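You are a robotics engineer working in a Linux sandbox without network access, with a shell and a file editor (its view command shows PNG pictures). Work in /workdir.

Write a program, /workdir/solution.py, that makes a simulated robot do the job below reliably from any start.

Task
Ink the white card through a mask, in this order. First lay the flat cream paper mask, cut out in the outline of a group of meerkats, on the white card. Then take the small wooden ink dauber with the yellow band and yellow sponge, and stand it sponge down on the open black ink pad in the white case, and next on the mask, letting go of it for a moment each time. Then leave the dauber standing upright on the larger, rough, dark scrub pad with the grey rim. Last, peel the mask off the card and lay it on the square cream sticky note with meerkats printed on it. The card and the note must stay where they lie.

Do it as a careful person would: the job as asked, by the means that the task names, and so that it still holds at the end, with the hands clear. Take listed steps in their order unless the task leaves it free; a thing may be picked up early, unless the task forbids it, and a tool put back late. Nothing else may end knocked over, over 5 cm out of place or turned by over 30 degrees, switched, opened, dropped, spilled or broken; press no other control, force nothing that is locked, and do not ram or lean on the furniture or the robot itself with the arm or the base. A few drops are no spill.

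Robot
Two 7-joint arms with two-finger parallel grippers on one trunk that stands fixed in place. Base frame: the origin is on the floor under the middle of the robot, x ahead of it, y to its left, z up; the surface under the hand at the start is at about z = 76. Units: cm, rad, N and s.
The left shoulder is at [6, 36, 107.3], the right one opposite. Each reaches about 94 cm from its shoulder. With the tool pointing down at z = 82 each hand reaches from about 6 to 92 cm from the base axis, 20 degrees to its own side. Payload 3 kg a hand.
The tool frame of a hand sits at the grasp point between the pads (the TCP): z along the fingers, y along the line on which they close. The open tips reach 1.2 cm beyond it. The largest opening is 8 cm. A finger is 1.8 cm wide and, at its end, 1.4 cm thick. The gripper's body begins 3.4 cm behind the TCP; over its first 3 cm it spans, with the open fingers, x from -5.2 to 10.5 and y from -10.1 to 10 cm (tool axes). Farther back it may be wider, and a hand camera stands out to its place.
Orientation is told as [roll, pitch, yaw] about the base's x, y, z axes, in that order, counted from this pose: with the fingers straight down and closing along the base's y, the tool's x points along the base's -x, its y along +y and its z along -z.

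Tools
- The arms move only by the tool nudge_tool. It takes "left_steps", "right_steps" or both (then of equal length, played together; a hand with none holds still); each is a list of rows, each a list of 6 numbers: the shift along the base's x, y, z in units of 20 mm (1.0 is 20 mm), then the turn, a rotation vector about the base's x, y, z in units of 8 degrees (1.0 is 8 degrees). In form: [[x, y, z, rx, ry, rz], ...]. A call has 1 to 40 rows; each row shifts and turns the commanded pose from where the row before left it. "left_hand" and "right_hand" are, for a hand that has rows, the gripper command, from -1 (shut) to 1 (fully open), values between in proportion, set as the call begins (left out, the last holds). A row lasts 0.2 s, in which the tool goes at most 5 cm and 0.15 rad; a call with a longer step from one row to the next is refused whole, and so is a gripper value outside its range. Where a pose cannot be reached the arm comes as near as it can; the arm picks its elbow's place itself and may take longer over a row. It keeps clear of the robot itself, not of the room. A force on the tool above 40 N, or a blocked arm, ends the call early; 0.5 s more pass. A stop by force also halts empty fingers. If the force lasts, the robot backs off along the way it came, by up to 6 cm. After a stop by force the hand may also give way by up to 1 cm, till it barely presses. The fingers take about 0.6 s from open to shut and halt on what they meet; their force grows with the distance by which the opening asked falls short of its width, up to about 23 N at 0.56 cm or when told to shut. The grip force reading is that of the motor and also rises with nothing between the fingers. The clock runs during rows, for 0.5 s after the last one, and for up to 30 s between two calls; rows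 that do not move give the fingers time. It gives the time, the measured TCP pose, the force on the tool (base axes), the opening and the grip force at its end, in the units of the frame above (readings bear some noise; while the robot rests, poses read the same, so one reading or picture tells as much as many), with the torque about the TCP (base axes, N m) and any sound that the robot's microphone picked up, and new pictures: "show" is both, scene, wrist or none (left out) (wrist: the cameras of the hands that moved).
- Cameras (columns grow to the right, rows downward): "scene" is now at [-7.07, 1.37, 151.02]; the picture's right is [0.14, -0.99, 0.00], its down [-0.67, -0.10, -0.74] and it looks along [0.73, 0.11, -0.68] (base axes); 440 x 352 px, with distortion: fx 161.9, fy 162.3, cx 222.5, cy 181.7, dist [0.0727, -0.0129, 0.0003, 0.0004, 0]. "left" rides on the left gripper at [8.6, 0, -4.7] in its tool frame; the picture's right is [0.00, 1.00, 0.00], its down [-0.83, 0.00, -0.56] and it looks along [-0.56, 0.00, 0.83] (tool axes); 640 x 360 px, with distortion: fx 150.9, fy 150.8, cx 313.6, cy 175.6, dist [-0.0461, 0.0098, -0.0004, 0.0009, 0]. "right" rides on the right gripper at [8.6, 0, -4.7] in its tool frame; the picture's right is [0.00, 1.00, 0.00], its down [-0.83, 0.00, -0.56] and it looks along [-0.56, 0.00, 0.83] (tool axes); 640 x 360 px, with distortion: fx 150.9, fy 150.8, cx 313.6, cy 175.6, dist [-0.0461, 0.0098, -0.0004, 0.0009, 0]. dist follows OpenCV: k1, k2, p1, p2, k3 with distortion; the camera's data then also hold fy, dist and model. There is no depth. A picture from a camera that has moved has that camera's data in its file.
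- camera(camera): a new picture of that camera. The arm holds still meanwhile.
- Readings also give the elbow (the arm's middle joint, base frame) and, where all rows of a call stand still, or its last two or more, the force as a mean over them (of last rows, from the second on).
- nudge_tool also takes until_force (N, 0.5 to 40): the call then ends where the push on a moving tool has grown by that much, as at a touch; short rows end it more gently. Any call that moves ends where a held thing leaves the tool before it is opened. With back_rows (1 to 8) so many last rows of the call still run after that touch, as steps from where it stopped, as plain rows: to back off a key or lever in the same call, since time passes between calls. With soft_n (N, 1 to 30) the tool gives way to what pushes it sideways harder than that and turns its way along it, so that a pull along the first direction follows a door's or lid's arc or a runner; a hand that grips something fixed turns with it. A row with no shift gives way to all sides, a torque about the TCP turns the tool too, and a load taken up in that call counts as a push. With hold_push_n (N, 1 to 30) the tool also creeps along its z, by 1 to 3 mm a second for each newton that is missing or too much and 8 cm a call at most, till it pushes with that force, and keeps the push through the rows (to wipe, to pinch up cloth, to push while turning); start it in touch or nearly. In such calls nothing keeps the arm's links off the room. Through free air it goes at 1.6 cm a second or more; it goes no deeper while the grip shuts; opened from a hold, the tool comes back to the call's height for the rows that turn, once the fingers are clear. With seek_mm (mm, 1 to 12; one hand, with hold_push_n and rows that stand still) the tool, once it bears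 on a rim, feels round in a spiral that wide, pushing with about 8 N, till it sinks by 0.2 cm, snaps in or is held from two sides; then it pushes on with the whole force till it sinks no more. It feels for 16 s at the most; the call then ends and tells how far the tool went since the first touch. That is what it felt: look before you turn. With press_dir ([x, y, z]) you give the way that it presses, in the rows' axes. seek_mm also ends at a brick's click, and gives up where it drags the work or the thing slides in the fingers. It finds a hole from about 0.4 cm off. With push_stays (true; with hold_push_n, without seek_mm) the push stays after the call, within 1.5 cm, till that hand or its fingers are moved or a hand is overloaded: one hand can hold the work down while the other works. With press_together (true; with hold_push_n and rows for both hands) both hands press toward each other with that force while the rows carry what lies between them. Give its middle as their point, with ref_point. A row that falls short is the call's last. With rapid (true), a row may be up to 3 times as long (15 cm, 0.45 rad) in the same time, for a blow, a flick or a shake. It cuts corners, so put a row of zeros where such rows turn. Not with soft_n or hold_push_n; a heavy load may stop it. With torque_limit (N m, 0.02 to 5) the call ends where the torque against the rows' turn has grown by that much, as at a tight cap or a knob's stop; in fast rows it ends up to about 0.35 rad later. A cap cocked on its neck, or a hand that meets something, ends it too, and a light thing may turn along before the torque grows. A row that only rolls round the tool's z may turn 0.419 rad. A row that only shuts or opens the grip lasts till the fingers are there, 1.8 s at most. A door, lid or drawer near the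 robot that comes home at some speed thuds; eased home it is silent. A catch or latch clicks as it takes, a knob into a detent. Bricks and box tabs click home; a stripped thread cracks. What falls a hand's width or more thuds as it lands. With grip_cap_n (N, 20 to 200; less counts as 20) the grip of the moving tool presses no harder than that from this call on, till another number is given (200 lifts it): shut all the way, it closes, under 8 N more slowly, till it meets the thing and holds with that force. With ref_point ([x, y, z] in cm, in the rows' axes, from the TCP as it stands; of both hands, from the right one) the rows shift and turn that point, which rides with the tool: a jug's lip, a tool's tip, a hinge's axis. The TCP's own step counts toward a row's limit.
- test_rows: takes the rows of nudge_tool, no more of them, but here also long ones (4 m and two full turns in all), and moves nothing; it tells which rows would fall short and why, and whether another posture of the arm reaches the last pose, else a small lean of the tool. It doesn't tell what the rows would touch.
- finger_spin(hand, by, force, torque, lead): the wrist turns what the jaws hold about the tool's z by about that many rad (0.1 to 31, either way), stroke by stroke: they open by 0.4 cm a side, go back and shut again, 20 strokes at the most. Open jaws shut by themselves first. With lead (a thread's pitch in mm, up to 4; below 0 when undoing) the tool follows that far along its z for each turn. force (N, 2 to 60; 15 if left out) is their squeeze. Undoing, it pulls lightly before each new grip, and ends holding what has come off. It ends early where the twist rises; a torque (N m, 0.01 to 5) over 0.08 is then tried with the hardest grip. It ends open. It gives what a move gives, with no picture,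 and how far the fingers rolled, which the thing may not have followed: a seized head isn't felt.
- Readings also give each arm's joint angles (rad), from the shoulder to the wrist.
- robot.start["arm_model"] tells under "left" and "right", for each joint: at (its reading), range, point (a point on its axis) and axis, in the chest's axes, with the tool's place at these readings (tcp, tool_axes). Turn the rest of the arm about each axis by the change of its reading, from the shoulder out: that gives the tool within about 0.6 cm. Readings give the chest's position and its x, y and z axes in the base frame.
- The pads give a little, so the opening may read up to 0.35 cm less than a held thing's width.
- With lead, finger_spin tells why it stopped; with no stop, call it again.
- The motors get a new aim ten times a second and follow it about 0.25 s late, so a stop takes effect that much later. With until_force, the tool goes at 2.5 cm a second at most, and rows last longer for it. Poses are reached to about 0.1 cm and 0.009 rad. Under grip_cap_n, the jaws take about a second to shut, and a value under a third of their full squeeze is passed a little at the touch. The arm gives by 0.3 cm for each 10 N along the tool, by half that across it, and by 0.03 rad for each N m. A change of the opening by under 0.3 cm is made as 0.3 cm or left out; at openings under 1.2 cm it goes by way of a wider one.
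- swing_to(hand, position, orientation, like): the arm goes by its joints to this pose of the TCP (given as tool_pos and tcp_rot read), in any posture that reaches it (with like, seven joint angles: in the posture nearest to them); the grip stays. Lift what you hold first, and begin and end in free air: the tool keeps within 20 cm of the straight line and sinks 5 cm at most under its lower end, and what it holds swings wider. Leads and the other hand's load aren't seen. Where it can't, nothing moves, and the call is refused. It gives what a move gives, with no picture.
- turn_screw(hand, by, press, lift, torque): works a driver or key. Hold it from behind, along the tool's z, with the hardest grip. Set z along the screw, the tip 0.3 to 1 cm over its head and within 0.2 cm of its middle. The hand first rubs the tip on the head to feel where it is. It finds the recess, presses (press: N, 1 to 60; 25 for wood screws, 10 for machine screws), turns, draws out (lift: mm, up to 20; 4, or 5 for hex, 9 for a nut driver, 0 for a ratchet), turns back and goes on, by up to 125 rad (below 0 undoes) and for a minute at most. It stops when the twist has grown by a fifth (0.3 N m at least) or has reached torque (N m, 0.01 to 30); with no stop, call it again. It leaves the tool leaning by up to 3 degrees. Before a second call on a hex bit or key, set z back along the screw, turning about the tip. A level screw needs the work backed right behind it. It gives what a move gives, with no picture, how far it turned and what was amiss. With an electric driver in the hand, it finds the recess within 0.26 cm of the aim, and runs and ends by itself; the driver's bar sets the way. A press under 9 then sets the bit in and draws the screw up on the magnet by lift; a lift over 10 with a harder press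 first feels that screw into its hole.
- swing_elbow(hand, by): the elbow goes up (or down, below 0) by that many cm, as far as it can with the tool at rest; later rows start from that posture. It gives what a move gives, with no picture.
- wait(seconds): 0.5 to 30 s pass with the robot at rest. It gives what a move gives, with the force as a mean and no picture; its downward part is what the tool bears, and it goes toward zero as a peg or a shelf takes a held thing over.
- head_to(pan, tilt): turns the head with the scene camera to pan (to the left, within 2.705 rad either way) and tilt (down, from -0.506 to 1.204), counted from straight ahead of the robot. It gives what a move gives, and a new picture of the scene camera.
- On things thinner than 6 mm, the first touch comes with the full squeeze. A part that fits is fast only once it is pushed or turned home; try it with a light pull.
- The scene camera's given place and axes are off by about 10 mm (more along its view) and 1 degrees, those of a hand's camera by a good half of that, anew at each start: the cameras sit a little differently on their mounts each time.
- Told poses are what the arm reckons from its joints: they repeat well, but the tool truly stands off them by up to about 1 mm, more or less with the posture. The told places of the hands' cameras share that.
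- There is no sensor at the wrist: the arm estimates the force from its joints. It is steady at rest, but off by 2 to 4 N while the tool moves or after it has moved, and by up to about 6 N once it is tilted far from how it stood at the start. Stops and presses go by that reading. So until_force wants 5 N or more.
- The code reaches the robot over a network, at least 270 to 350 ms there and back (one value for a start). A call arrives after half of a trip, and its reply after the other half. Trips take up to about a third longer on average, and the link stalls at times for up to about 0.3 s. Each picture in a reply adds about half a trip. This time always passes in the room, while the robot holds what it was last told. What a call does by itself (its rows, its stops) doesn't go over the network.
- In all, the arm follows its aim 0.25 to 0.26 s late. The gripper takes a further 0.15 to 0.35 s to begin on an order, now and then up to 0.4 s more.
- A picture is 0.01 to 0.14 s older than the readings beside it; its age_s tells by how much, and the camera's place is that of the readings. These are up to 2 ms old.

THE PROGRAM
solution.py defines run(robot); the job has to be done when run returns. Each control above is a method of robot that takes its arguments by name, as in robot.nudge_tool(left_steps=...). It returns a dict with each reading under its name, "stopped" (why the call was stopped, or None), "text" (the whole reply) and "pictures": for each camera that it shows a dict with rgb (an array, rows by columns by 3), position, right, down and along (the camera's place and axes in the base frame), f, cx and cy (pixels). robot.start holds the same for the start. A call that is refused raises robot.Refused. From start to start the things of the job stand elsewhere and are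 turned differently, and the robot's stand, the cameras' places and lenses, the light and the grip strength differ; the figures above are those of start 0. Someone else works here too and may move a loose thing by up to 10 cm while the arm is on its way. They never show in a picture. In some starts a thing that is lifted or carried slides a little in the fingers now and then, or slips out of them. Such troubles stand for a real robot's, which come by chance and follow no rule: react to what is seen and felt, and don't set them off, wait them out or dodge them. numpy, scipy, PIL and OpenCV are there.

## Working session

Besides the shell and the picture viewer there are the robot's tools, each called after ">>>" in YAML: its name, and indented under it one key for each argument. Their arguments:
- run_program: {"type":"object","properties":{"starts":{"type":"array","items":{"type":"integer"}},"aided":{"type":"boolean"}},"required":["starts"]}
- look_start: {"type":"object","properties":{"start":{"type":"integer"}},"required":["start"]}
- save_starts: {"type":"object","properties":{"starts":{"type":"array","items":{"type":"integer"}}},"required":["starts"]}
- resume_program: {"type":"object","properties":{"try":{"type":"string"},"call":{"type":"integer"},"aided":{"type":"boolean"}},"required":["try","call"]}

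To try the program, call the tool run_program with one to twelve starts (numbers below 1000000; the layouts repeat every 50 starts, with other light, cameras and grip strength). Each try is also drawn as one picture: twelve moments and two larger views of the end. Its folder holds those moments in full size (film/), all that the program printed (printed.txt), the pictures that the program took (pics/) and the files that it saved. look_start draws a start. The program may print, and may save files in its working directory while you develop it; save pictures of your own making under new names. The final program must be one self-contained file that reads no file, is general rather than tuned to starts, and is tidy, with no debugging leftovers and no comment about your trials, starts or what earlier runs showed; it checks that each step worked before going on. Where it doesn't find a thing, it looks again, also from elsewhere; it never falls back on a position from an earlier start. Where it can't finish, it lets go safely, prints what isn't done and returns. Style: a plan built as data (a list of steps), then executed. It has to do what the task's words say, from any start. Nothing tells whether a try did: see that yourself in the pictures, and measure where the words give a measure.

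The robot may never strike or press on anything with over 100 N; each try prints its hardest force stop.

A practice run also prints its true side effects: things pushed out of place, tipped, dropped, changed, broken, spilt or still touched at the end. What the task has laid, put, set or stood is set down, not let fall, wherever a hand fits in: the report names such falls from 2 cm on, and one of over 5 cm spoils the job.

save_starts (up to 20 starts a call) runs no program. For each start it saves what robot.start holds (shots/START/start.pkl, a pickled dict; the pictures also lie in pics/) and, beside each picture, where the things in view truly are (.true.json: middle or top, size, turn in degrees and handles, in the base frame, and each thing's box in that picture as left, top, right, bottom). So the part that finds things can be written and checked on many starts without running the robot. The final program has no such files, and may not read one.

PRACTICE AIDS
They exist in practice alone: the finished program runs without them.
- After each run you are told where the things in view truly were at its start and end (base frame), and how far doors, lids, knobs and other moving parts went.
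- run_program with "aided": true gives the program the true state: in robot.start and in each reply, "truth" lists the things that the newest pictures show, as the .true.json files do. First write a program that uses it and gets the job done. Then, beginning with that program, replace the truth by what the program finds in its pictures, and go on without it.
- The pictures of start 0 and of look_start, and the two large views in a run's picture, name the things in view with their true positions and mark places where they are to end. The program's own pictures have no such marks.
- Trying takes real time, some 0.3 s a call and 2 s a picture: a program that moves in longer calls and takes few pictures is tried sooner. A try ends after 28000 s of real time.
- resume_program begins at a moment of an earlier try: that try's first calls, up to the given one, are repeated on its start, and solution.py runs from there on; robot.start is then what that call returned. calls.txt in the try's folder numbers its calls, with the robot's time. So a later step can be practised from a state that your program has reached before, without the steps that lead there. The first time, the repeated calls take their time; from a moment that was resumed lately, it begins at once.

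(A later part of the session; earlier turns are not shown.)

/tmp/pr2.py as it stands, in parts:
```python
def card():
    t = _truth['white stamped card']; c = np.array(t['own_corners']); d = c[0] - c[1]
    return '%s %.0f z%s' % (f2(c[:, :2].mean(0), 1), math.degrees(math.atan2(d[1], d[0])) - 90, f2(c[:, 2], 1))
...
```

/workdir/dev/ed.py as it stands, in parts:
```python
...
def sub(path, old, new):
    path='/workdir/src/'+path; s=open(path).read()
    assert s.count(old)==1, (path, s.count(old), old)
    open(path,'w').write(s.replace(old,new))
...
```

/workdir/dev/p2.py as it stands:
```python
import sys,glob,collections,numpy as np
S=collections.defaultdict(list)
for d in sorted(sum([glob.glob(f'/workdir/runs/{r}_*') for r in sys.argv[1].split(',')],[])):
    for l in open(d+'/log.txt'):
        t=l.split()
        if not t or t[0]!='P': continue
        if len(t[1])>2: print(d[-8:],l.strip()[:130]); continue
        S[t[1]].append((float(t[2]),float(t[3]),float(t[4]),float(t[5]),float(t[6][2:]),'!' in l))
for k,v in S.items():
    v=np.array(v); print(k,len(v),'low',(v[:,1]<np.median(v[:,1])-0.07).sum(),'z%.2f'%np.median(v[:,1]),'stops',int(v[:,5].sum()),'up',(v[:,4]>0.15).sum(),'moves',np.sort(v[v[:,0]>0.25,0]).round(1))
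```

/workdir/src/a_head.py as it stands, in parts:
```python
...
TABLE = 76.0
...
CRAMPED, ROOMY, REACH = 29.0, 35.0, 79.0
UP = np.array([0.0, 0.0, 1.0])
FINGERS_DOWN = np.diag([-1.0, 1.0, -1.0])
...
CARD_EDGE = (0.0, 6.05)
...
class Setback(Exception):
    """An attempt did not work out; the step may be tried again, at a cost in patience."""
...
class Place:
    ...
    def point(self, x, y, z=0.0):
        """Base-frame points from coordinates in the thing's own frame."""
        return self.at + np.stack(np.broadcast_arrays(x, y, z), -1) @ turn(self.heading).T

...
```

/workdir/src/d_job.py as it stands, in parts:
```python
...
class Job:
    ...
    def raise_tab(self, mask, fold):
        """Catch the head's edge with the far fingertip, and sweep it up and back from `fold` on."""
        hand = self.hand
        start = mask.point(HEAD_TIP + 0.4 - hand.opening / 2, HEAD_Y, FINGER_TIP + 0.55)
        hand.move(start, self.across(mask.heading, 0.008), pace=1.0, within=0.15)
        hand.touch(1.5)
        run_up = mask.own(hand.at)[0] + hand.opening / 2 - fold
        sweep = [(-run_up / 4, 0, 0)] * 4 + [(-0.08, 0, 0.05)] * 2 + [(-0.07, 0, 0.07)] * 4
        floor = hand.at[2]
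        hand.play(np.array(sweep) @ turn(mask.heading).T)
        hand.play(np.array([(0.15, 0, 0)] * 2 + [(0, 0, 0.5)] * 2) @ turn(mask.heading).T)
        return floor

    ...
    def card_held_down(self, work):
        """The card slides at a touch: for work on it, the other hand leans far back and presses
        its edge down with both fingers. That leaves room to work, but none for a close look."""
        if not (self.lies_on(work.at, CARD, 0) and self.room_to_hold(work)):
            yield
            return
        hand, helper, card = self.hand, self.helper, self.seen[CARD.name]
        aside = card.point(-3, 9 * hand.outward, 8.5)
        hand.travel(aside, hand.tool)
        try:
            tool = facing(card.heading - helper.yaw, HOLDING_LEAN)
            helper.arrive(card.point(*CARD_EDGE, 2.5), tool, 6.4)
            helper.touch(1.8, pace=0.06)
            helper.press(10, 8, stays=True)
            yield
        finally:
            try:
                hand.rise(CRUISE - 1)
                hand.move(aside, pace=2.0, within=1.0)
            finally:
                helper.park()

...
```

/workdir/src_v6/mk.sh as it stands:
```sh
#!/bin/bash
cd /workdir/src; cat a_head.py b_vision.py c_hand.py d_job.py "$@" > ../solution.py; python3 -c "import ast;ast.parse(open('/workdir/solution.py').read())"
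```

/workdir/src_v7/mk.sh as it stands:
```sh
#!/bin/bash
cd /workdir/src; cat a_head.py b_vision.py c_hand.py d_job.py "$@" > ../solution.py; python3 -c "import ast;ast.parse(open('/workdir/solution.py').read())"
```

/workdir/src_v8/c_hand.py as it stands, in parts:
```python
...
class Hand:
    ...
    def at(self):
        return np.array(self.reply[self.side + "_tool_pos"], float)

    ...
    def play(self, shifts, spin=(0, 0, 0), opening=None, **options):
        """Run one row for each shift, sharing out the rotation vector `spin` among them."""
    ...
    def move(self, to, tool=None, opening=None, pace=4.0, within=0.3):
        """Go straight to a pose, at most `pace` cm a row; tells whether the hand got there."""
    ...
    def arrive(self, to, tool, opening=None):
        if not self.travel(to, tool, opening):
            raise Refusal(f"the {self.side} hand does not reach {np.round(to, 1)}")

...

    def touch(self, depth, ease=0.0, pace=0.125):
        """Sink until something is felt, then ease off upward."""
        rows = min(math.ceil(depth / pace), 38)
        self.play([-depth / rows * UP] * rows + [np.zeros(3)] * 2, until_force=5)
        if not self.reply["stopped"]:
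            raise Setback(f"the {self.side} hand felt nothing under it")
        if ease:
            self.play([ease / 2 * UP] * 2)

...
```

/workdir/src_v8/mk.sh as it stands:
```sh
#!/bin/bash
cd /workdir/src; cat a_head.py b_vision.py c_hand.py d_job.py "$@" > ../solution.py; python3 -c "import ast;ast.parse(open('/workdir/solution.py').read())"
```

>>> run_program:
  starts: [108,121,123,125,106,115]
  aided: true

```text
start 108: the program ran to its end; ended at 154 s after 60 calls; force stops 0; side effects: card is still touched; picture: runs/102_start108/film.png
truly, at the start (base frame, cm): flat meerkat mask middle [41.4, 0.0, 76.0], its own corners [[40.0, 3.4, 76.0], [40.0, -3.4, 76.0], [43.9, -1.2, 76.0], [44.1, -0.1, 76.0]], 100% lying open; white stamped card middle [55.9, 5.5, 76.3], its own corners [[50.8, 11.9, 76.3], [50.8, -0.8, 76.3], [61.0, -0.8, 76.3], [61.0, 11.9, 76.3]], 100% lying open; yellow ink dauber middle [31.1, -10.2, 78.5], turned -77.0 degrees; black ink pad middle [69.3, -16.2, 77.7], turned -84.0 degrees; stamp scrub pad middle [39.8, 38.3, 76.7], turned 17.0 degrees; stamped sticky note middle [53.8, -9.3, 76.5], its own corners [[50.0, -5.5, 76.3], [50.0, -13.1, 76.3], [57.6, -13.1, 76.8], [57.5, -5.5, 76.8]], 100% lying open; ink pad lid middle [69.3, -16.2, 76.7], turned -84.0 degrees; lid of the red ink pad middle [64.7, -45.0, 77.7], turned to -0.0 degrees (shut 0.0, open 170.0); red ink pad middle [65.0, -45.0, 76.7], turned -90.0 degrees; meerkat stamp middle [69.1, 9.4, 78.3], turned -87.0 degrees; cream card middle [51.5, -46.0, 76.0], its own corners [[47.5, -41.0, 76.0], [48.1, -51.4, 76.0], [55.5, -51.1, 76.0], [54.9, -40.6, 76.0]], 100% lying open; blue cap middle [71.0, 43.0, 77.6], turned -90.0 degrees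; blue ink cube middle [71.0, 43.0, 76.8], turned -90.0 degrees; large acrylic block middle [69.8, 8.9, 77.1], turned -86.0 degrees; grid paper pad middle [61.7, -2.1, 76.1], turned -90.0 degrees; wooden sun stamp middle [82.5, -42.0, 77.2], turned -86.0 degrees
truly, at the end (base frame, cm): flat meerkat mask middle [41.4, 0.0, 76.0], its own corners [[40.0, 3.4, 76.0], [40.0, -3.4, 76.0], [43.9, -1.2, 76.0], [44.1, -0.1, 76.0]], 100% lying open; white stamped card middle [55.9, 5.9, 79.1], its own corners [[51.1, 11.8, 76.3], [50.7, -0.3, 80.3], [60.7, 0.0, 82.1], [61.2, 11.9, 77.7]], 100% lying open; yellow ink dauber middle [31.1, -10.2, 78.5], turned -77.0 degrees; black ink pad middle [69.3, -16.2, 77.7], turned -84.0 degrees; stamp scrub pad middle [39.8, 38.3, 76.7], turned 17.0 degrees; stamped sticky note middle [53.8, -9.3, 76.5], its own corners [[50.0, -5.5, 76.3], [50.1, -13.1, 76.3], [57.6, -13.1, 76.8], [57.6, -5.5, 76.8]], 100% lying open; meerkat stamp middle [69.2, 9.4, 78.3], turned -87.0 degrees; large acrylic block middle [69.9, 8.9, 77.1], turned -86.0 degrees; grid paper pad middle [61.7, -2.1, 76.1], turned -90.0 degrees; cream card middle [51.5, -46.0, 76.0], its own corners [[47.5, -41.0, 76.0], [48.1, -51.4, 76.0], [55.5, -51.1, 76.0], [54.9, -40.6, 76.0]], 100% lying open; ink pad lid middle [69.3, -16.2, 76.7], turned -84.0 degrees; small acrylic block middle [87.0, 20.0, 76.8], turned -95.0 degrees; long acrylic block middle [88.0, 6.0, 76.8], turned -87.0 degrees; lid of the red ink pad middle [64.7, -45.0, 77.7], turned to -0.0 degrees (shut 0.0, open 170.0); red ink pad middle [65.0, -45.0, 76.7], turned -90.0 degrees; blue card middle [51.0, -60.0, 76.0], its own corners [[47.7, -54.5, 76.0], [46.9, -65.0, 76.0], [54.3, -65.5, 76.0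], [55.0, -55.0, 76.0]], 100% lying open
truly, parts that move: lid of the red ink pad turns from 0 (shut) to 170 (open) degrees: -0 at the start, -0 to -0 on the way, -0 at the end

start 121: the program ran to its end; ended at 586 s after 251 calls; force stops 0; side effects: none; picture: runs/102_start121/film.png
truly, at the start (base frame, cm): flat meerkat mask middle [46.4, 5.0, 76.0], its own corners [[45.0, 8.4, 76.0], [45.0, 1.6, 76.0], [48.9, 3.8, 76.0], [49.1, 4.9, 76.0]], 100% lying open; white stamped card middle [60.9, 10.5, 76.3], its own corners [[55.8, 16.9, 76.3], [55.8, 4.2, 76.3], [66.0, 4.2, 76.3], [66.0, 16.9, 76.3]], 100% lying open; yellow ink dauber middle [34.8, -1.4, 78.5], turned 15.0 degrees; black ink pad middle [74.3, -11.2, 77.7], turned -84.0 degrees; stamp scrub pad middle [39.5, 40.0, 76.7], turned -17.0 degrees; stamped sticky note middle [58.8, -4.3, 76.5], its own corners [[55.0, -0.5, 76.3], [55.0, -8.1, 76.3], [62.6, -8.1, 76.8], [62.5, -0.5, 76.8]], 100% lying open; cream card middle [56.5, -41.0, 76.0], its own corners [[52.5, -36.0, 76.0], [53.1, -46.4, 76.0], [60.5, -46.1, 76.0], [59.9, -35.6, 76.0]], 100% lying open; ink pad lid middle [74.3, -11.2, 76.7], turned -84.0 degrees; blue cap middle [76.0, 48.0, 77.6], turned -90.0 degrees; blue ink cube middle [76.0, 48.0, 76.8], turned -90.0 degrees; lid of the red ink pad middle [69.7, -40.0, 77.7], turned to -0.0 degrees (shut 0.0, open 170.0); meerkat stamp middle [74.1, 14.4, 78.3], turned -87.0 degrees; red ink pad middle [70.0, -40.0, 76.7], turned -90.0 degrees; red cap middle [74.0, 55.0, 77.6], turned -90.0 degrees; grid paper pad middle [66.7, 2.9, 76.1], turned -90.0 degrees; large acrylic block middle [74.8, 13.9, 77.1], turned -86.0 degrees
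truly, at the end (base frame, cm): flat meerkat mask middle [46.4, 5.0, 76.0], its own corners [[45.0, 8.4, 76.0], [45.0, 1.6, 76.0], [48.9, 3.8, 76.0], [49.1, 4.9, 76.0]], 100% lying open; white stamped card middle [59.8, 10.5, 76.3], its own corners [[54.3, 16.5, 76.3], [55.2, 3.8, 76.3], [65.3, 4.5, 76.3], [64.4, 17.2, 76.3]], 100% lying open; yellow ink dauber middle [34.8, -1.4, 78.5], turned 15.0 degrees; black ink pad middle [74.5, -11.3, 77.7], turned -84.0 degrees; stamp scrub pad middle [39.5, 40.0, 76.7], turned -17.0 degrees; stamped sticky note middle [59.0, -4.3, 76.5], its own corners [[55.3, -0.5, 76.3], [55.3, -8.1, 76.3], [62.8, -8.1, 76.8], [62.8, -0.5, 76.8]], 100% lying open; meerkat stamp middle [74.5, 14.3, 78.3], turned -87.0 degrees; grid paper pad middle [66.9, 2.9, 76.1], turned -91.0 degrees; large acrylic block middle [75.2, 13.8, 77.1], turned -87.0 degrees; cream card middle [56.5, -41.0, 76.0], its own corners [[52.5, -36.0, 76.0], [53.1, -46.4, 76.0], [60.5, -46.1, 76.0], [59.9, -35.6, 76.0]], 100% lying open; ink pad lid middle [74.5, -11.3, 76.7], turned -84.0 degrees; blue card middle [56.0, -55.0, 76.0], its own corners [[52.7, -49.5, 76.0], [51.9, -60.0, 76.0], [59.3, -60.5, 76.0], [60.0, -50.0, 76.0]], 100% lying open; small acrylic block middle [92.0, 25.0, 76.8], turned -95.0 degrees; long acrylic block middle [93.0, 11.0, 76.8], turned -87.0 degrees; lid of the red ink pad middle [69.7, -40.0, 77.7], turned to -0.0 degrees (shut 0.0, open 170.0); red ink pad middle [70.0, -40.0, 76.7], turned -90.0 degrees
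truly, parts that move: lid of the red ink pad turns from 0 (shut) to 170 (open) degrees: -0 at the start, -0 to -0 on the way, -0 at the end; lid of the blue ink pad turns from 0 (shut) to 170 (open) degrees: -0 at the start, -0 to -0 on the way, -0 at the end

start 123: the program ran to its end; ended at 556 s after 251 calls; force stops 0; side effects: none; picture: runs/102_start123/film.png
truly, at the start (base frame, cm): flat meerkat mask middle [46.4, -5.0, 76.0], its own corners [[45.0, -1.6, 76.0], [45.0, -8.4, 76.0], [48.9, -6.2, 76.0], [49.1, -5.1, 76.0]], 100% lying open; white stamped card middle [60.9, 0.5, 76.3], its own corners [[55.8, 6.9, 76.3], [55.8, -5.8, 76.3], [66.0, -5.8, 76.3], [66.0, 6.9, 76.3]], 100% lying open; yellow ink dauber middle [34.5, -18.1, 78.5], turned 111.0 degrees; black ink pad middle [74.3, -21.2, 77.7], turned -84.0 degrees; stamp scrub pad middle [55.5, 25.1, 76.7], turned 177.0 degrees; stamped sticky note middle [58.8, -14.3, 76.5], its own corners [[55.0, -10.5, 76.3], [55.0, -18.1, 76.3], [62.6, -18.1, 76.8], [62.5, -10.5, 76.8]], 100% lying open; ink pad lid middle [74.3, -21.2, 76.7], turned -84.0 degrees; cream card middle [56.5, -51.0, 76.0], its own corners [[52.5, -46.0, 76.0], [53.1, -56.4, 76.0], [60.5, -56.1, 76.0], [59.9, -45.6, 76.0]], 100% lying open; grid paper pad middle [66.7, -7.1, 76.1], turned -90.0 degrees; lid of the red ink pad middle [69.7, -50.0, 77.7], turned to -0.0 degrees (shut 0.0, open 170.0); red ink pad middle [70.0, -50.0, 76.7], turned -90.0 degrees; meerkat stamp middle [74.1, 4.4, 78.3], turned -87.0 degrees; large acrylic block middle [74.8, 3.9, 77.1], turned -86.0 degrees; blue cap middle [76.0, 38.0, 77.6], turned -90.0 degrees; blue ink cube middle [76.0, 38.0, 76.8], turned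 -90.0 degrees
truly, at the end (base frame, cm): flat meerkat mask middle [46.4, -5.0, 76.0], its own corners [[45.0, -1.6, 76.0], [45.0, -8.4, 76.0], [48.9, -6.2, 76.0], [49.1, -5.1, 76.0]], 100% lying open; white stamped card middle [59.9, 1.2, 76.3], its own corners [[54.4, 7.2, 76.3], [55.3, -5.5, 76.3], [65.4, -4.8, 76.3], [64.6, 7.9, 76.3]], 100% lying open; yellow ink dauber middle [34.5, -18.1, 78.5], turned 111.0 degrees; black ink pad middle [74.5, -21.3, 77.7], turned -84.0 degrees; stamp scrub pad middle [55.5, 25.1, 76.7], turned 177.0 degrees; stamped sticky note middle [59.0, -14.3, 76.5], its own corners [[55.2, -10.5, 76.3], [55.2, -18.1, 76.3], [62.8, -18.1, 76.8], [62.7, -10.5, 76.8]], 100% lying open; meerkat stamp middle [74.4, 4.3, 78.3], turned -87.0 degrees; large acrylic block middle [75.1, 3.8, 77.1], turned -87.0 degrees; grid paper pad middle [66.9, -7.1, 76.1], turned -91.0 degrees; cream card middle [56.5, -51.0, 76.0], its own corners [[52.5, -46.0, 76.0], [53.1, -56.4, 76.0], [60.5, -56.1, 76.0], [59.9, -45.6, 76.0]], 100% lying open; ink pad lid middle [74.5, -21.3, 76.7], turned -84.0 degrees; small acrylic block middle [92.0, 15.0, 76.8], turned -95.0 degrees; long acrylic block middle [93.0, 1.0, 76.8], turned -87.0 degrees; lid of the red ink pad middle [69.7, -50.0, 77.7], turned to -0.0 degrees (shut 0.0, open 170.0); grass cling stamp middle [92.6, -11.0, 76.2], turned -84.0 degrees; red ink pad middle [70.0, -50.0, 76.7], turned -90.0 degrees
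truly, parts that move: lid of the red ink pad turns from 0 (shut) to 170 (open) degrees: -0 at the start, -0 to -0 on the way, -0 at the end

start 125: the program ran to its end; ended at 559 s after 250 calls; force stops 1, the hardest at 40 N; side effects: none; picture: runs/102_start125/film.png
truly, at the start (base frame, cm): flat meerkat mask middle [41.4, 5.0, 76.0], its own corners [[40.0, 8.4, 76.0], [40.0, 1.6, 76.0], [43.9, 3.8, 76.0], [44.1, 4.9, 76.0]], 100% lying open; white stamped card middle [55.9, 10.5, 76.3], its own corners [[50.8, 16.9, 76.3], [50.8, 4.2, 76.3], [61.0, 4.2, 76.3], [61.0, 16.9, 76.3]], 100% lying open; yellow ink dauber middle [51.1, -24.9, 78.5], turned 2.0 degrees; black ink pad middle [69.3, -11.2, 77.7], turned -84.0 degrees; stamp scrub pad middle [24.6, 10.2, 76.7], turned -85.0 degrees; stamped sticky note middle [53.8, -4.3, 76.5], its own corners [[50.0, -0.5, 76.3], [50.0, -8.1, 76.3], [57.6, -8.1, 76.8], [57.5, -0.5, 76.8]], 100% lying open; meerkat stamp middle [69.1, 14.4, 78.3], turned -87.0 degrees; large acrylic block middle [69.8, 13.9, 77.1], turned -86.0 degrees; ink pad lid middle [69.3, -11.2, 76.7], turned -84.0 degrees; grid paper pad middle [61.7, 2.9, 76.1], turned -90.0 degrees; cream card middle [51.5, -41.0, 76.0], its own corners [[47.5, -36.0, 76.0], [48.1, -46.4, 76.0], [55.5, -46.1, 76.0], [54.9, -35.6, 76.0]], 100% lying open; lid of the red ink pad middle [64.7, -40.0, 77.7], turned to -0.0 degrees (shut 0.0, open 170.0); red ink pad middle [65.0, -40.0, 76.7], turned -90.0 degrees; small acrylic block middle [87.0, 25.0, 76.8], turned -95.0 degrees; long acrylic block middle [88.0, 11.0, 76.8], turned -87.0 degrees; wooden sun stamp middle [82.5, -37.0, 77.2], turned -86.0 degrees
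truly, at the end (base frame, cm): flat meerkat mask middle [41.4, 5.0, 76.0], its own corners [[40.0, 8.4, 76.0], [40.0, 1.6, 76.0], [43.9, 3.8, 76.0], [44.1, 4.9, 76.0]], 100% lying open; white stamped card middle [55.9, 10.5, 76.3], its own corners [[50.4, 16.4, 76.3], [51.4, 3.7, 76.3], [61.5, 4.5, 76.3], [60.5, 17.2, 76.3]], 100% lying open; yellow ink dauber middle [51.1, -24.9, 78.5], turned 2.0 degrees; black ink pad middle [69.5, -11.3, 77.7], turned -84.0 degrees; stamp scrub pad middle [24.6, 10.2, 76.7], turned -85.0 degrees; stamped sticky note middle [54.0, -4.3, 76.5], its own corners [[50.3, -0.5, 76.3], [50.3, -8.1, 76.3], [57.8, -8.1, 76.8], [57.8, -0.5, 76.8]], 100% lying open; meerkat stamp middle [69.5, 14.4, 78.3], turned -87.0 degrees; large acrylic block middle [70.2, 13.8, 77.1], turned -87.0 degrees; grid paper pad middle [61.9, 2.9, 76.1], turned -91.0 degrees; cream card middle [51.5, -41.0, 76.0], its own corners [[47.5, -36.0, 76.0], [48.1, -46.4, 76.0], [55.5, -46.1, 76.0], [54.9, -35.6, 76.0]], 100% lying open; blue card middle [51.0, -55.0, 76.0], its own corners [[47.7, -49.5, 76.0], [46.9, -60.0, 76.0], [54.3, -60.5, 76.0], [55.0, -50.0, 76.0]], 100% lying open; ink pad lid middle [69.5, -11.3, 76.7], turned -84.0 degrees; lid of the red ink pad middle [64.7, -40.0, 77.7], turned to -0.0 degrees (shut 0.0, open 170.0); small acrylic block middle [87.0, 25.0, 76.8], turned -95.0 degrees; red ink pad middle [65.0, -40.0, 76.7], turned -90.0 degrees; long acrylic block middle [88.0, 11.0, 76.8], turned -87.0 degrees
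truly, parts that move: lid of the red ink pad turns from 0 (shut) to 170 (open) degrees: -0 at the start, -0 to -0 on the way, -0 at the end; lid of the blue ink pad turns from 0 (shut) to 170 (open) degrees: -0 at the start, -0 to -0 on the way, -0 at the end

start 106: the program ran to its end; ended at 188 s after 77 calls; force stops 0; side effects: card is still touched; picture: runs/102_start106/film.png
truly, at the start (base frame, cm): flat meerkat mask middle [41.4, 0.0, 76.0], its own corners [[40.0, 3.4, 76.0], [40.0, -3.4, 76.0], [43.9, -1.2, 76.0], [44.1, -0.1, 76.0]], 100% lying open; white stamped card middle [55.9, 5.6, 76.3], its own corners [[50.8, 11.9, 76.3], [50.8, -0.8, 76.3], [61.0, -0.8, 76.3], [61.0, 11.9, 76.3]], 100% lying open; yellow ink dauber middle [33.5, 6.6, 78.5], turned -94.0 degrees; black ink pad middle [69.3, -16.2, 77.7], turned -84.0 degrees; stamp scrub pad middle [43.1, 42.2, 76.7], turned -157.0 degrees; stamped sticky note middle [53.8, -9.3, 76.5], its own corners [[50.0, -5.5, 76.3], [50.0, -13.1, 76.3], [57.6, -13.0, 76.8], [57.5, -5.4, 76.8]], 100% lying open; blue cap middle [71.0, 43.0, 77.6], turned -90.0 degrees; blue ink cube middle [71.0, 43.0, 76.8], turned -90.0 degrees; red cap middle [69.0, 50.0, 77.6], turned -90.0 degrees; red ink cube middle [69.0, 50.0, 76.8], turned -90.0 degrees; ink pad lid middle [69.3, -16.2, 76.7], turned -84.0 degrees; meerkat stamp middle [69.1, 9.4, 78.3], turned -87.0 degrees; large acrylic block middle [69.8, 8.9, 77.1], turned -86.0 degrees; grid paper pad middle [61.7, -2.1, 76.1], turned -90.0 degrees; disc magnet middle [54.0, 63.6, 77.4], turned -90.0 degrees; disc magnet middle [51.3, 63.6, 77.4], turned -90.0 degrees
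truly, at the end (base frame, cm): flat meerkat mask middle [41.4, 0.0, 76.0], its own corners [[40.0, 3.4, 76.0], [40.0, -3.4, 76.0], [43.9, -1.2, 76.0], [44.1, -0.1, 76.0]], 100% lying open; white stamped card middle [55.6, 5.7, 78.9], its own corners [[50.9, 11.8, 76.3], [50.4, -0.5, 79.8], [60.4, -0.4, 81.6], [60.9, 11.7, 77.7]], 100% lying open; yellow ink dauber middle [33.5, 6.6, 78.5], turned -94.0 degrees; black ink pad middle [69.3, -16.2, 77.7], turned -84.0 degrees; stamp scrub pad middle [43.1, 42.2, 76.7], turned -157.0 degrees; stamped sticky note middle [53.9, -9.3, 76.5], its own corners [[50.1, -5.5, 76.3], [50.1, -13.1, 76.3], [57.6, -13.1, 76.8], [57.6, -5.5, 76.8]], 100% lying open; meerkat stamp middle [69.2, 9.4, 78.3], turned -87.0 degrees; large acrylic block middle [69.9, 8.9, 77.1], turned -86.0 degrees; grid paper pad middle [61.7, -2.1, 76.1], turned -90.0 degrees; cream card middle [51.5, -46.0, 76.0], its own corners [[47.5, -41.0, 76.0], [48.1, -51.4, 76.0], [55.5, -51.0, 76.0], [54.9, -40.6, 76.0]], 100% lying open; ink pad lid middle [69.3, -16.2, 76.7], turned -84.0 degrees; small acrylic block middle [87.0, 20.0, 76.8], turned -95.0 degrees; lid of the red ink pad middle [64.7, -45.0, 77.7], turned to -0.0 degrees (shut 0.0, open 170.0); long acrylic block middle [88.0, 6.0, 76.8], turned -87.0 degrees; red ink pad middle [65.0, -45.0, 76.7], turned -90.0 degrees; blue card middle [51.0, -60.0, 76.0], its own corners [[47.7, -54.5, 76.0], [46.9, -65.0, 76.0], [54.3, -65.5, 76.0], [55.1, -55.0, 76.0]], 100% lying open
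truly, parts that move: lid of the red ink pad turns from 0 (shut) to 170 (open) degrees: -0 at the start, -0 to -0 on the way, -0 at the end

start 115: the program ran to its end; ended at 190 s after 84 calls; force stops 1, the hardest at 40 N; side effects: card is still touched; picture: runs/102_start115/film.png
truly, at the start (base frame, cm): flat meerkat mask middle [41.4, -5.0, 76.0], its own corners [[40.0, -1.6, 76.0], [40.0, -8.4, 76.0], [43.9, -6.2, 76.0], [44.1, -5.1, 76.0]], 100% lying open; white stamped card middle [55.9, 0.5, 76.3], its own corners [[50.8, 6.9, 76.3], [50.8, -5.8, 76.3], [61.0, -5.8, 76.3], [61.0, 6.9, 76.3]], 100% lying open; yellow ink dauber middle [38.6, -39.5, 78.5], turned -46.0 degrees; black ink pad middle [69.3, -21.2, 77.7], turned -84.0 degrees; stamp scrub pad middle [44.2, 29.9, 76.7], turned 103.0 degrees; stamped sticky note middle [53.8, -14.3, 76.5], its own corners [[50.0, -10.5, 76.3], [50.0, -18.1, 76.3], [57.6, -18.1, 76.8], [57.5, -10.5, 76.8]], 100% lying open; meerkat stamp middle [69.1, 4.4, 78.3], turned -87.0 degrees; large acrylic block middle [69.8, 3.9, 77.1], turned -86.0 degrees; grid paper pad middle [61.7, -7.1, 76.1], turned -90.0 degrees; small acrylic block middle [87.0, 15.0, 76.8], turned -95.0 degrees; long acrylic block middle [88.0, 1.0, 76.8], turned -87.0 degrees; ink pad lid middle [69.3, -21.2, 76.7], turned -84.0 degrees; cream card middle [51.5, -51.0, 76.0], its own corners [[47.5, -46.0, 76.0], [48.1, -56.4, 76.0], [55.5, -56.1, 76.0], [54.9, -45.6, 76.0]], 100% lying open; blue cap middle [71.0, 38.0, 77.6], turned -90.0 degrees; blue ink cube middle [71.0, 38.0, 76.8], turned -90.0 degrees; lid of the red ink pad middle [64.7, -50.0, 77.7], turned to -0.0 degrees (shut 0.0, open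 170.0)
truly, at the end (base frame, cm): flat meerkat mask middle [41.4, -5.0, 76.0], its own corners [[40.0, -1.6, 76.0], [40.0, -8.4, 76.0], [43.9, -6.2, 76.0], [44.1, -5.1, 76.0]], 100% lying open; white stamped card middle [55.9, 0.7, 77.0], its own corners [[50.7, 6.8, 77.7], [51.0, -5.8, 76.3], [61.1, -5.5, 76.3], [60.8, 7.1, 77.7]], 100% lying open; yellow ink dauber middle [38.6, -39.5, 78.5], turned -46.0 degrees; black ink pad middle [69.3, -21.2, 77.7], turned -84.0 degrees; stamp scrub pad middle [44.2, 29.9, 76.7], turned 103.0 degrees; stamped sticky note middle [53.8, -14.3, 76.5], its own corners [[50.1, -10.5, 76.3], [50.1, -18.1, 76.3], [57.6, -18.1, 76.8], [57.6, -10.5, 76.8]], 100% lying open; meerkat stamp middle [69.2, 4.4, 78.3], turned -87.0 degrees; large acrylic block middle [69.9, 3.9, 77.1], turned -86.0 degrees; grid paper pad middle [61.7, -7.1, 76.1], turned -90.0 degrees; cream card middle [51.5, -51.0, 76.0], its own corners [[47.5, -46.0, 76.0], [48.1, -56.4, 76.0], [55.5, -56.1, 76.0], [54.9, -45.6, 76.0]], 100% lying open; ink pad lid middle [69.3, -21.2, 76.7], turned -84.0 degrees; small acrylic block middle [87.0, 15.0, 76.8], turned -95.0 degrees; long acrylic block middle [88.0, 1.0, 76.8], turned -87.0 degrees; lid of the red ink pad middle [64.7, -50.0, 77.7], turned to -0.0 degrees (shut 0.0, open 170.0); blue cap middle [71.0, 38.0, 77.6], turned -90.0 degrees; red ink pad middle [65.0, -50.0, 76.7], turned -90.0 degrees
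truly, parts that move: lid of the red ink pad turns from 0 (shut) to 170 (open) degrees: -0 at the start, -0 to -0 on the way, -0 at the end
```

```bash
cd /workdir; python3 dev/p2.py 102; for s in 108 106 115; do echo == $s; grep -n '^P' runs/102_start$s/log.txt | tail -6|cut -c1-150; grep -B6 'P stuck' runs/102_start$s/log.txt | cut -c1-120; done
```

```text
start106 P stuck H [50.6,11.9,76.3,50.3,-0.5,79.1,60.4,-0.6,79.9,60.8,11.7,76.6]
start106 P freed [50.7,11.8,76.7,50.8,-0.9,76.3,61.0,-0.9,76.4,60.8,11.7,78.0] [-2,2,-2]
start106 P after [50.9,11.8,76.3,50.4,-0.5,79.8,60.4,-0.4,81.6,60.9,11.7,77.7]
start108 P stuck H [50.8,12.1,76.3,50.6,-0.3,79.2,60.8,-0.3,80.0,61.0,11.9,76.6]
start108 P freed [51.0,11.8,76.9,51.2,-0.8,76.3,61.4,-0.7,76.3,61.1,11.9,78.0] [-2,0,-0]
start108 P after [51.1,11.8,76.3,50.7,-0.3,80.3,60.7,0.0,82.1,61.2,11.9,77.7]
start115 P stuck H [50.7,6.8,77.0,51.0,-5.9,76.3,61.1,-5.6,76.3,60.8,7.0,76.9]
start115 P freed [50.6,6.7,77.7,51.0,-5.9,76.3,61.2,-5.5,76.3,60.8,7.1,77.7] [0,-1,-3]
start115 P after [50.7,6.8,77.7,51.0,-5.8,76.3,61.1,-5.5,76.3,60.8,7.1,77.7]
G 120 low 0 z77.91 stops 0 up 0 moves []
H 103 low 2 z77.90 stops 2 up 3 moves [0.3 0.4 0.7 3.7 3.8]
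== 108
51:P G 0.10 77.91 77.88 9.3 up-0.0  42 [-0.02,0.05,0.01] 134
56:P G 0.10 77.89 77.89 9.3 up-0.0  46 [0.00,-0.05,0.02] 149
62:P H 3.75 77.87 77.87 11.4 up3.7  51 [-0.08,0.00,-0.01] 161
63:P stuck H [50.8,12.1,76.3,50.6,-0.3,79.2,60.8,-0.3,80.0,61.0,11.9,76.6]
70:P freed [51.0,11.8,76.9,51.2,-0.8,76.3,61.4,-0.7,76.3,61.1,11.9,78.0] [-2,0,-0]
74:P after [51.1,11.8,76.3,50.7,-0.3,80.3,60.7,0.0,82.1,61.2,11.9,77.7]
  .47 t123 l2 [55.89,11.50,79.42] [-0.005,0.831,1.579] F[-3,0,-2] w6.40 g0 q[-0.0,0.6,0.3,2.2,1.3,0.6,0.6] e[30,34,130] 
  .48 t124 l2 [55.84,11.57,78.30] [0.007,0.832,1.578] F[-3,2,2] w6.40 g0 q[-0.0,0.6,0.3,2.2,1.3,0.6,0.6] e[30,34,129]  
  .49 t127 l8 [55.89,11.58,77.87] [0.007,0.832,1.580] F[-2,-0,2] w6.40 g0 q[-0.0,0.6,0.3,2.2,1.3,0.6,0.6] e[31,34,129]  
  .50 t129 l6 [55.97,11.63,77.87] [0.000,0.834,1.573] F[-3,2,11] w6.40 g0 q[-0.0,0.6,0.3,2.1,1.3,0.6,0.6] e[31,34,129]  
  .51 t130 l3 [55.84,11.60,78.22] [0.002,0.826,1.574] F[-1,1,-1] w6.40 g0 q[-0.0,0.6,0.3,2.2,1.3,0.6,0.6] e[30,34,129]  
P H 3.75 77.87 77.87 11.4 up3.7  51 [-0.08,0.00,-0.01] 161
P stuck H [50.8,12.1,76.3,50.6,-0.3,79.2,60.8,-0.3,80.0,61.0,11.9,76.6]
== 106
72:P H 0.10 77.90 77.89 10.5 up-0.0  59 [-0.08,-0.16,0.03] 202
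77:P H 0.14 77.88 77.88 8.3 up-0.0  63 [-0.16,-0.16,-0.02] 216
82:P H 3.67 77.79 77.90 9.7 up3.6  67 [-0.14,0.05,-0.02] 228
83:P stuck H [50.6,11.9,76.3,50.3,-0.5,79.1,60.4,-0.6,79.9,60.8,11.7,76.6]
90:P freed [50.7,11.8,76.7,50.8,-0.9,76.3,61.0,-0.9,76.4,60.8,11.7,78.0] [-2,2,-2]
95:P after [50.9,11.8,76.3,50.4,-0.5,79.8,60.4,-0.4,81.6,60.9,11.7,77.7]
P H 0.14 77.88 77.88 8.3 up-0.0  63 [-0.16,-0.16,-0.02] 216
  .64 t157 l2 [55.66,11.42,78.30] [0.000,0.833,1.564] F[-2,-1,-1] w6.40 g0 q[0.0,0.6,0.3,2.2,1.3,0.6,0.6] e[30,33,129]  
  .65 t159 l8 [55.71,11.41,77.79] [-0.002,0.834,1.562] F[-1,3,4] w6.40 g0 q[0.0,0.6,0.3,2.2,1.3,0.6,0.6] e[30,33,129]  
  .66 t161 l6 [55.79,11.41,77.90] [0.000,0.833,1.564] F[1,1,10] w6.40 g0 q[0.0,0.6,0.3,2.1,1.3,0.6,0.6] e[30,33,129]  
  .67 t163 l3 [55.62,11.40,78.24] [0.000,0.833,1.564] F[0,1,-2] w6.40 g0 q[0.0,0.6,0.3,2.2,1.3,0.6,0.6] e[30,33,129]  
P H 3.67 77.79 77.90 9.7 up3.6  67 [-0.14,0.05,-0.02] 228
P stuck H [50.6,11.9,76.3,50.3,-0.5,79.1,60.4,-0.6,79.9,60.8,11.7,76.6]
== 115
82:P H 0.10 77.90 77.90 9.3 up-0.0  67 [-0.03,-0.18,0.02] 218
87:P H 0.14 77.91 77.88 10.7 up-0.0  71 [-0.05,0.08,0.02] 232
92:P H 0.71 77.91 77.91 1.4 up0.7 !40 75 [-0.27,0.33,-0.02] 241
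93:P stuck H [50.7,6.8,77.0,51.0,-5.9,76.3,61.1,-5.6,76.3,60.8,7.0,76.9]
100:P freed [50.6,6.7,77.7,51.0,-5.9,76.3,61.2,-5.5,76.3,60.8,7.1,77.7] [0,-1,-3]
104:P after [50.7,6.8,77.7,51.0,-5.8,76.3,61.1,-5.5,76.3,60.8,7.1,77.7]
P H 0.14 77.91 77.88 10.7 up-0.0  71 [-0.05,0.08,0.02] 232
  .72 t163 l2 [55.52,7.13,78.27] [0.000,0.831,1.571] F[2,-1,2] w6.39 g0 q[0.1,0.6,0.3,2.1,1.4,0.6,0.6] e[30,31,128]  
  .73 t165 l8 [55.53,7.11,77.78] [-0.002,0.833,1.571] F[1,-1,5] w6.39 g0 q[0.1,0.6,0.3,2.1,1.4,0.6,0.6] e[30,31,128]  
  .74 t166 l6 [55.61,7.13,77.91] [0.000,0.831,1.571] F[1,-0,1] w6.39 g0 q[0.1,0.6,0.3,2.1,1.4,0.6,0.6] e[31,31,128] STOP
  .75 t168 l3 [55.59,7.04,78.61] [0.000,0.831,1.573] F[0,-0,-1] w6.39 g0 q[0.1,0.6,0.3,2.1,1.4,0.6,0.6] e[30,31,129]  
P H 0.71 77.91 77.91 1.4 up0.7 !40 75 [-0.27,0.33,-0.02] 241
P stuck H [50.7,6.8,77.0,51.0,-5.9,76.3,61.1,-5.6,76.3,60.8,7.0,76.9]
```

```bash
cd /workdir; for d in runs/097_* runs/099_*; do echo $d $(grep -E '^== |tab |pinch ' $d/log.txt | awk '/^==/{printf "|"} / tab /{printf "T"} / pinch /{printf "%s", substr($3,1,1)=="T"?"p":"x"}'); done; cat dev/ed.py; cat dev/sm.sh; cat dev/chk.py
```

```text
runs/097_start106 ||Tp||||p|
runs/097_start108 ||TxTp||||p|
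runs/097_start115 ||Tp||||p|
runs/097_start117 ||Tp||||p|
runs/097_start119 ||Tp||||p|
runs/097_start120 ||Tp||||p|
runs/099_start121 ||Tp||||p|
runs/099_start122 ||Tp||||p|
runs/099_start123 ||TxTp||||p|
runs/099_start124 ||Tp||||p|
runs/099_start125 ||Tp||||p|
runs/099_start126 ||Tp||||p|
runs/099_start127 ||TxTxp||||p|
runs/099_start128 ||Tp||||p|
import re
def sub(path, old, new):
    path='/workdir/src/'+path; s=open(path).read()
    assert s.count(old)==1, (path, s.count(old), old)
    open(path,'w').write(s.replace(old,new))
a,b,c,d,z='a_head.py','b_vision.py','c_hand.py','d_job.py','z_dev.py'
#!/bin/bash
# sm.sh RUN : short summary of every start of a run
cd /workdir
for d in runs/$1_*; do echo "## $d $(grep -c '^  \.' $d/log.txt) calls; none-looks $(grep -c 'spot.* none' $d/log.txt); tabs $(grep -c '^#.* tab ' $d/log.txt); swings $(grep -c SWING $d/log.txt); took $(grep -o 'took.* w[0-9.]*' $d/log.txt | grep -o 'w.*' | tr '\n' ' '); $(grep -o 'blot.*' $d/log.txt | tail -1)"; grep -E '^!!' $d/log.txt | cut -c1-${2:-150}; grep -E 'STOP|SOUND' $d/log.txt | grep -v 'force on the tool.*changed' | grep -v 'left the tool'| cut -c1-240; done
import sys,glob,re,pickle,math,numpy as np
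# chk.py RUN : the task's measures after each step
def fr(t):
    c=np.array(t['own_corners']).reshape(-1,3); d=c[0]-c[1]; h=math.atan2(d[1],d[0])-math.pi/2
    return c,h
def own(p,o,h): 
    d=np.array(p)[...,:2]-o; return d@np.array([[math.cos(h),-math.sin(h)],[math.sin(h),math.cos(h)]])
for d in sorted(glob.glob(f'/workdir/runs/{sys.argv[1]}_*')):
    log=open(d+'/log.txt').read().split('\n')
    R=pickle.load(open(d+'/rec.pkl','rb'))
    marks=[int(l.split()[1]) for l in log if l.startswith('==')]+[10**6]
    def last(k): return [r for r in R if r['n']<=marks[k+1]][-1]['truth']
    out=[]
    try:
        c0,h0=fr(next(r['truth']['white card'] for r in R if r['truth']['white card']))
        n0,g0=fr(next(r['truth']['sticky note'] for r in R if r['truth']['sticky note']))
        t=last(3); c,h=fr(t['white card']); m,mh=fr(t['mask']); o=c[:,:2].mean(0)
        mo=m[:2,:2].mean(0)+1.4*np.array([math.cos(mh),math.sin(mh)])
        out.append('mask/card %s edge %.1f'%(np.round(own(mo,o,h),1),6.35-np.abs(own(m,o,h)[:,1]).max()))
        out.append('daub/mask %s t%s'%(np.round(own(t['dauber']['centre'],mo,mh),1),t['dauber']['tilt']))
        t=last(6); c,h=fr(t['white card']); n,g=fr(t['sticky note']); m,mh=fr(t['mask'])
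        out.append('card %.1f/%.0f note %.1f/%.0f'%(np.linalg.norm((c-c0)[:,:2].mean(0)),math.degrees(h-h0),np.linalg.norm((n-n0)[:,:2].mean(0)),math.degrees(g-g0)))
        out.append('mask/note %s edge %.1f'%(np.round(own(t['mask']['centre'],n[:,:2].mean(0),g),1),3.8-np.abs(own(m,n[:,:2].mean(0),g)).max()))
        out.append('scrub %.1f t%s'%(np.linalg.norm(np.subtract(t['dauber']['centre'],t['scrub pad']['centre'])[:2]),t['dauber']['tilt']))
    except Exception as e: out.append(repr(e))
    side=max((math.hypot(float(a),float(b)),int(n)) for l in log for n,a,b in re.findall(r'^  \.(\d+) .* F\[([-\d]+),([-\d]+),',l))
    print(d.split('start')[-1],' | '.join(out),'| side %.0f@%d'%side)
```

```bash
cd /workdir; cp -r src src_v9; python3 - <<'E'
exec(open('/workdir/dev/ed.py').read())
sub(c,'''        """Sink until something is felt, then ease off upward."""
        rows = min(math.ceil(depth / pace), 38)
        self.play([-depth / rows * UP] * rows + [np.zeros(3)] * 2, until_force=5)
        if not self.reply["stopped"]:
            raise Setback(f"the {self.side} hand felt nothing under it")
''','''        """Sink by `pace` cm a row until something is felt, then ease off upward."""
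        for rows in range(math.ceil(depth / pace), 0, -38):
            self.play([-pace * UP] * min(rows, 38) + [np.zeros(3)] * 2, until_force=5)
            if self.reply["stopped"]:
                break
        else:
            raise Setback(f"the {self.side} hand felt nothing under it")
''')
sub(c,'def touch(self, depth, ease=0.0, pace=0.125):','def touch(self, depth, ease=0.0, pace=TOUCH_PACE):')
sub(a,'''UP = np.array([0.0, 0.0, 1.0])''','''TOUCH_PACE, CARD_PACE = 0.125, 0.02     # cm a row; a finger that lands faster kicks the card
UP = np.array([0.0, 0.0, 1.0])''')
sub(d,'''            helper.arrive(card.point(*CARD_EDGE, 2.5), tool, 6.4)
            helper.touch(1.8, pace=0.06)
''','''            helper.arrive(card.point(*CARD_EDGE, 2.8), tool, 6.4)
            helper.move(card.point(*CARD_EDGE, 2.0), tool, pace=0.2, within=0.15)
            helper.touch(1.3, pace=CARD_PACE)
''')
sub(d,'''        hand.touch(1.5)
        run_up''','''        hand.touch(1.5, pace=CARD_PACE if mask.at[2] > TABLE else TOUCH_PACE)
        run_up''')
E
grep -n "touch(" src/[cd]*.py; cd src; ./mk.sh z_dev.py; grep -h -B3 -A3 'l30 ' ../runs/099_start12[1-8]/log.txt | head -0; grep -hE '^  \.[0-9]+ t[0-9]+ l32 ' ../runs/09[79]_*/log.txt | awk '{print $4}' | tr -d '[]' | cut -d, -f3 | sort -n | uniq -c
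```

```text
src/c_hand.py:155:    def touch(self, depth, ease=0.0, pace=TOUCH_PACE):
src/d_job.py:175:        hand.touch(1.6 + leeway)
src/d_job.py:192:        hand.touch(point[2] + 3.6 - TABLE, ease=0.2)
src/d_job.py:329:        hand.touch(1.5, pace=CARD_PACE if mask.at[2] > TABLE else TOUCH_PACE)
src/d_job.py:382:            helper.touch(1.3, pace=CARD_PACE)
src/d_job.py:466:                hand.touch(hand.at[2] - TABLE)
```

```bash
cd /workdir; grep -h '^P G' runs/10[12]_*/log.txt | awk '{print $4}' | sort -n | uniq -c | tr '\n' ' '; echo;  grep -h '^P G' runs/10[12]_*/log.txt | awk '{print $3}' | sort -n | uniq -c | tr '\n' ' '
```

```text
      9 77.87      16 77.88      16 77.89      14 77.90      17 77.91      19 77.92      13 77.93      18 77.94      11 77.95      10 77.96       1 77.97 
     19 0.00      88 0.10      36 0.14       1 0.20 
```

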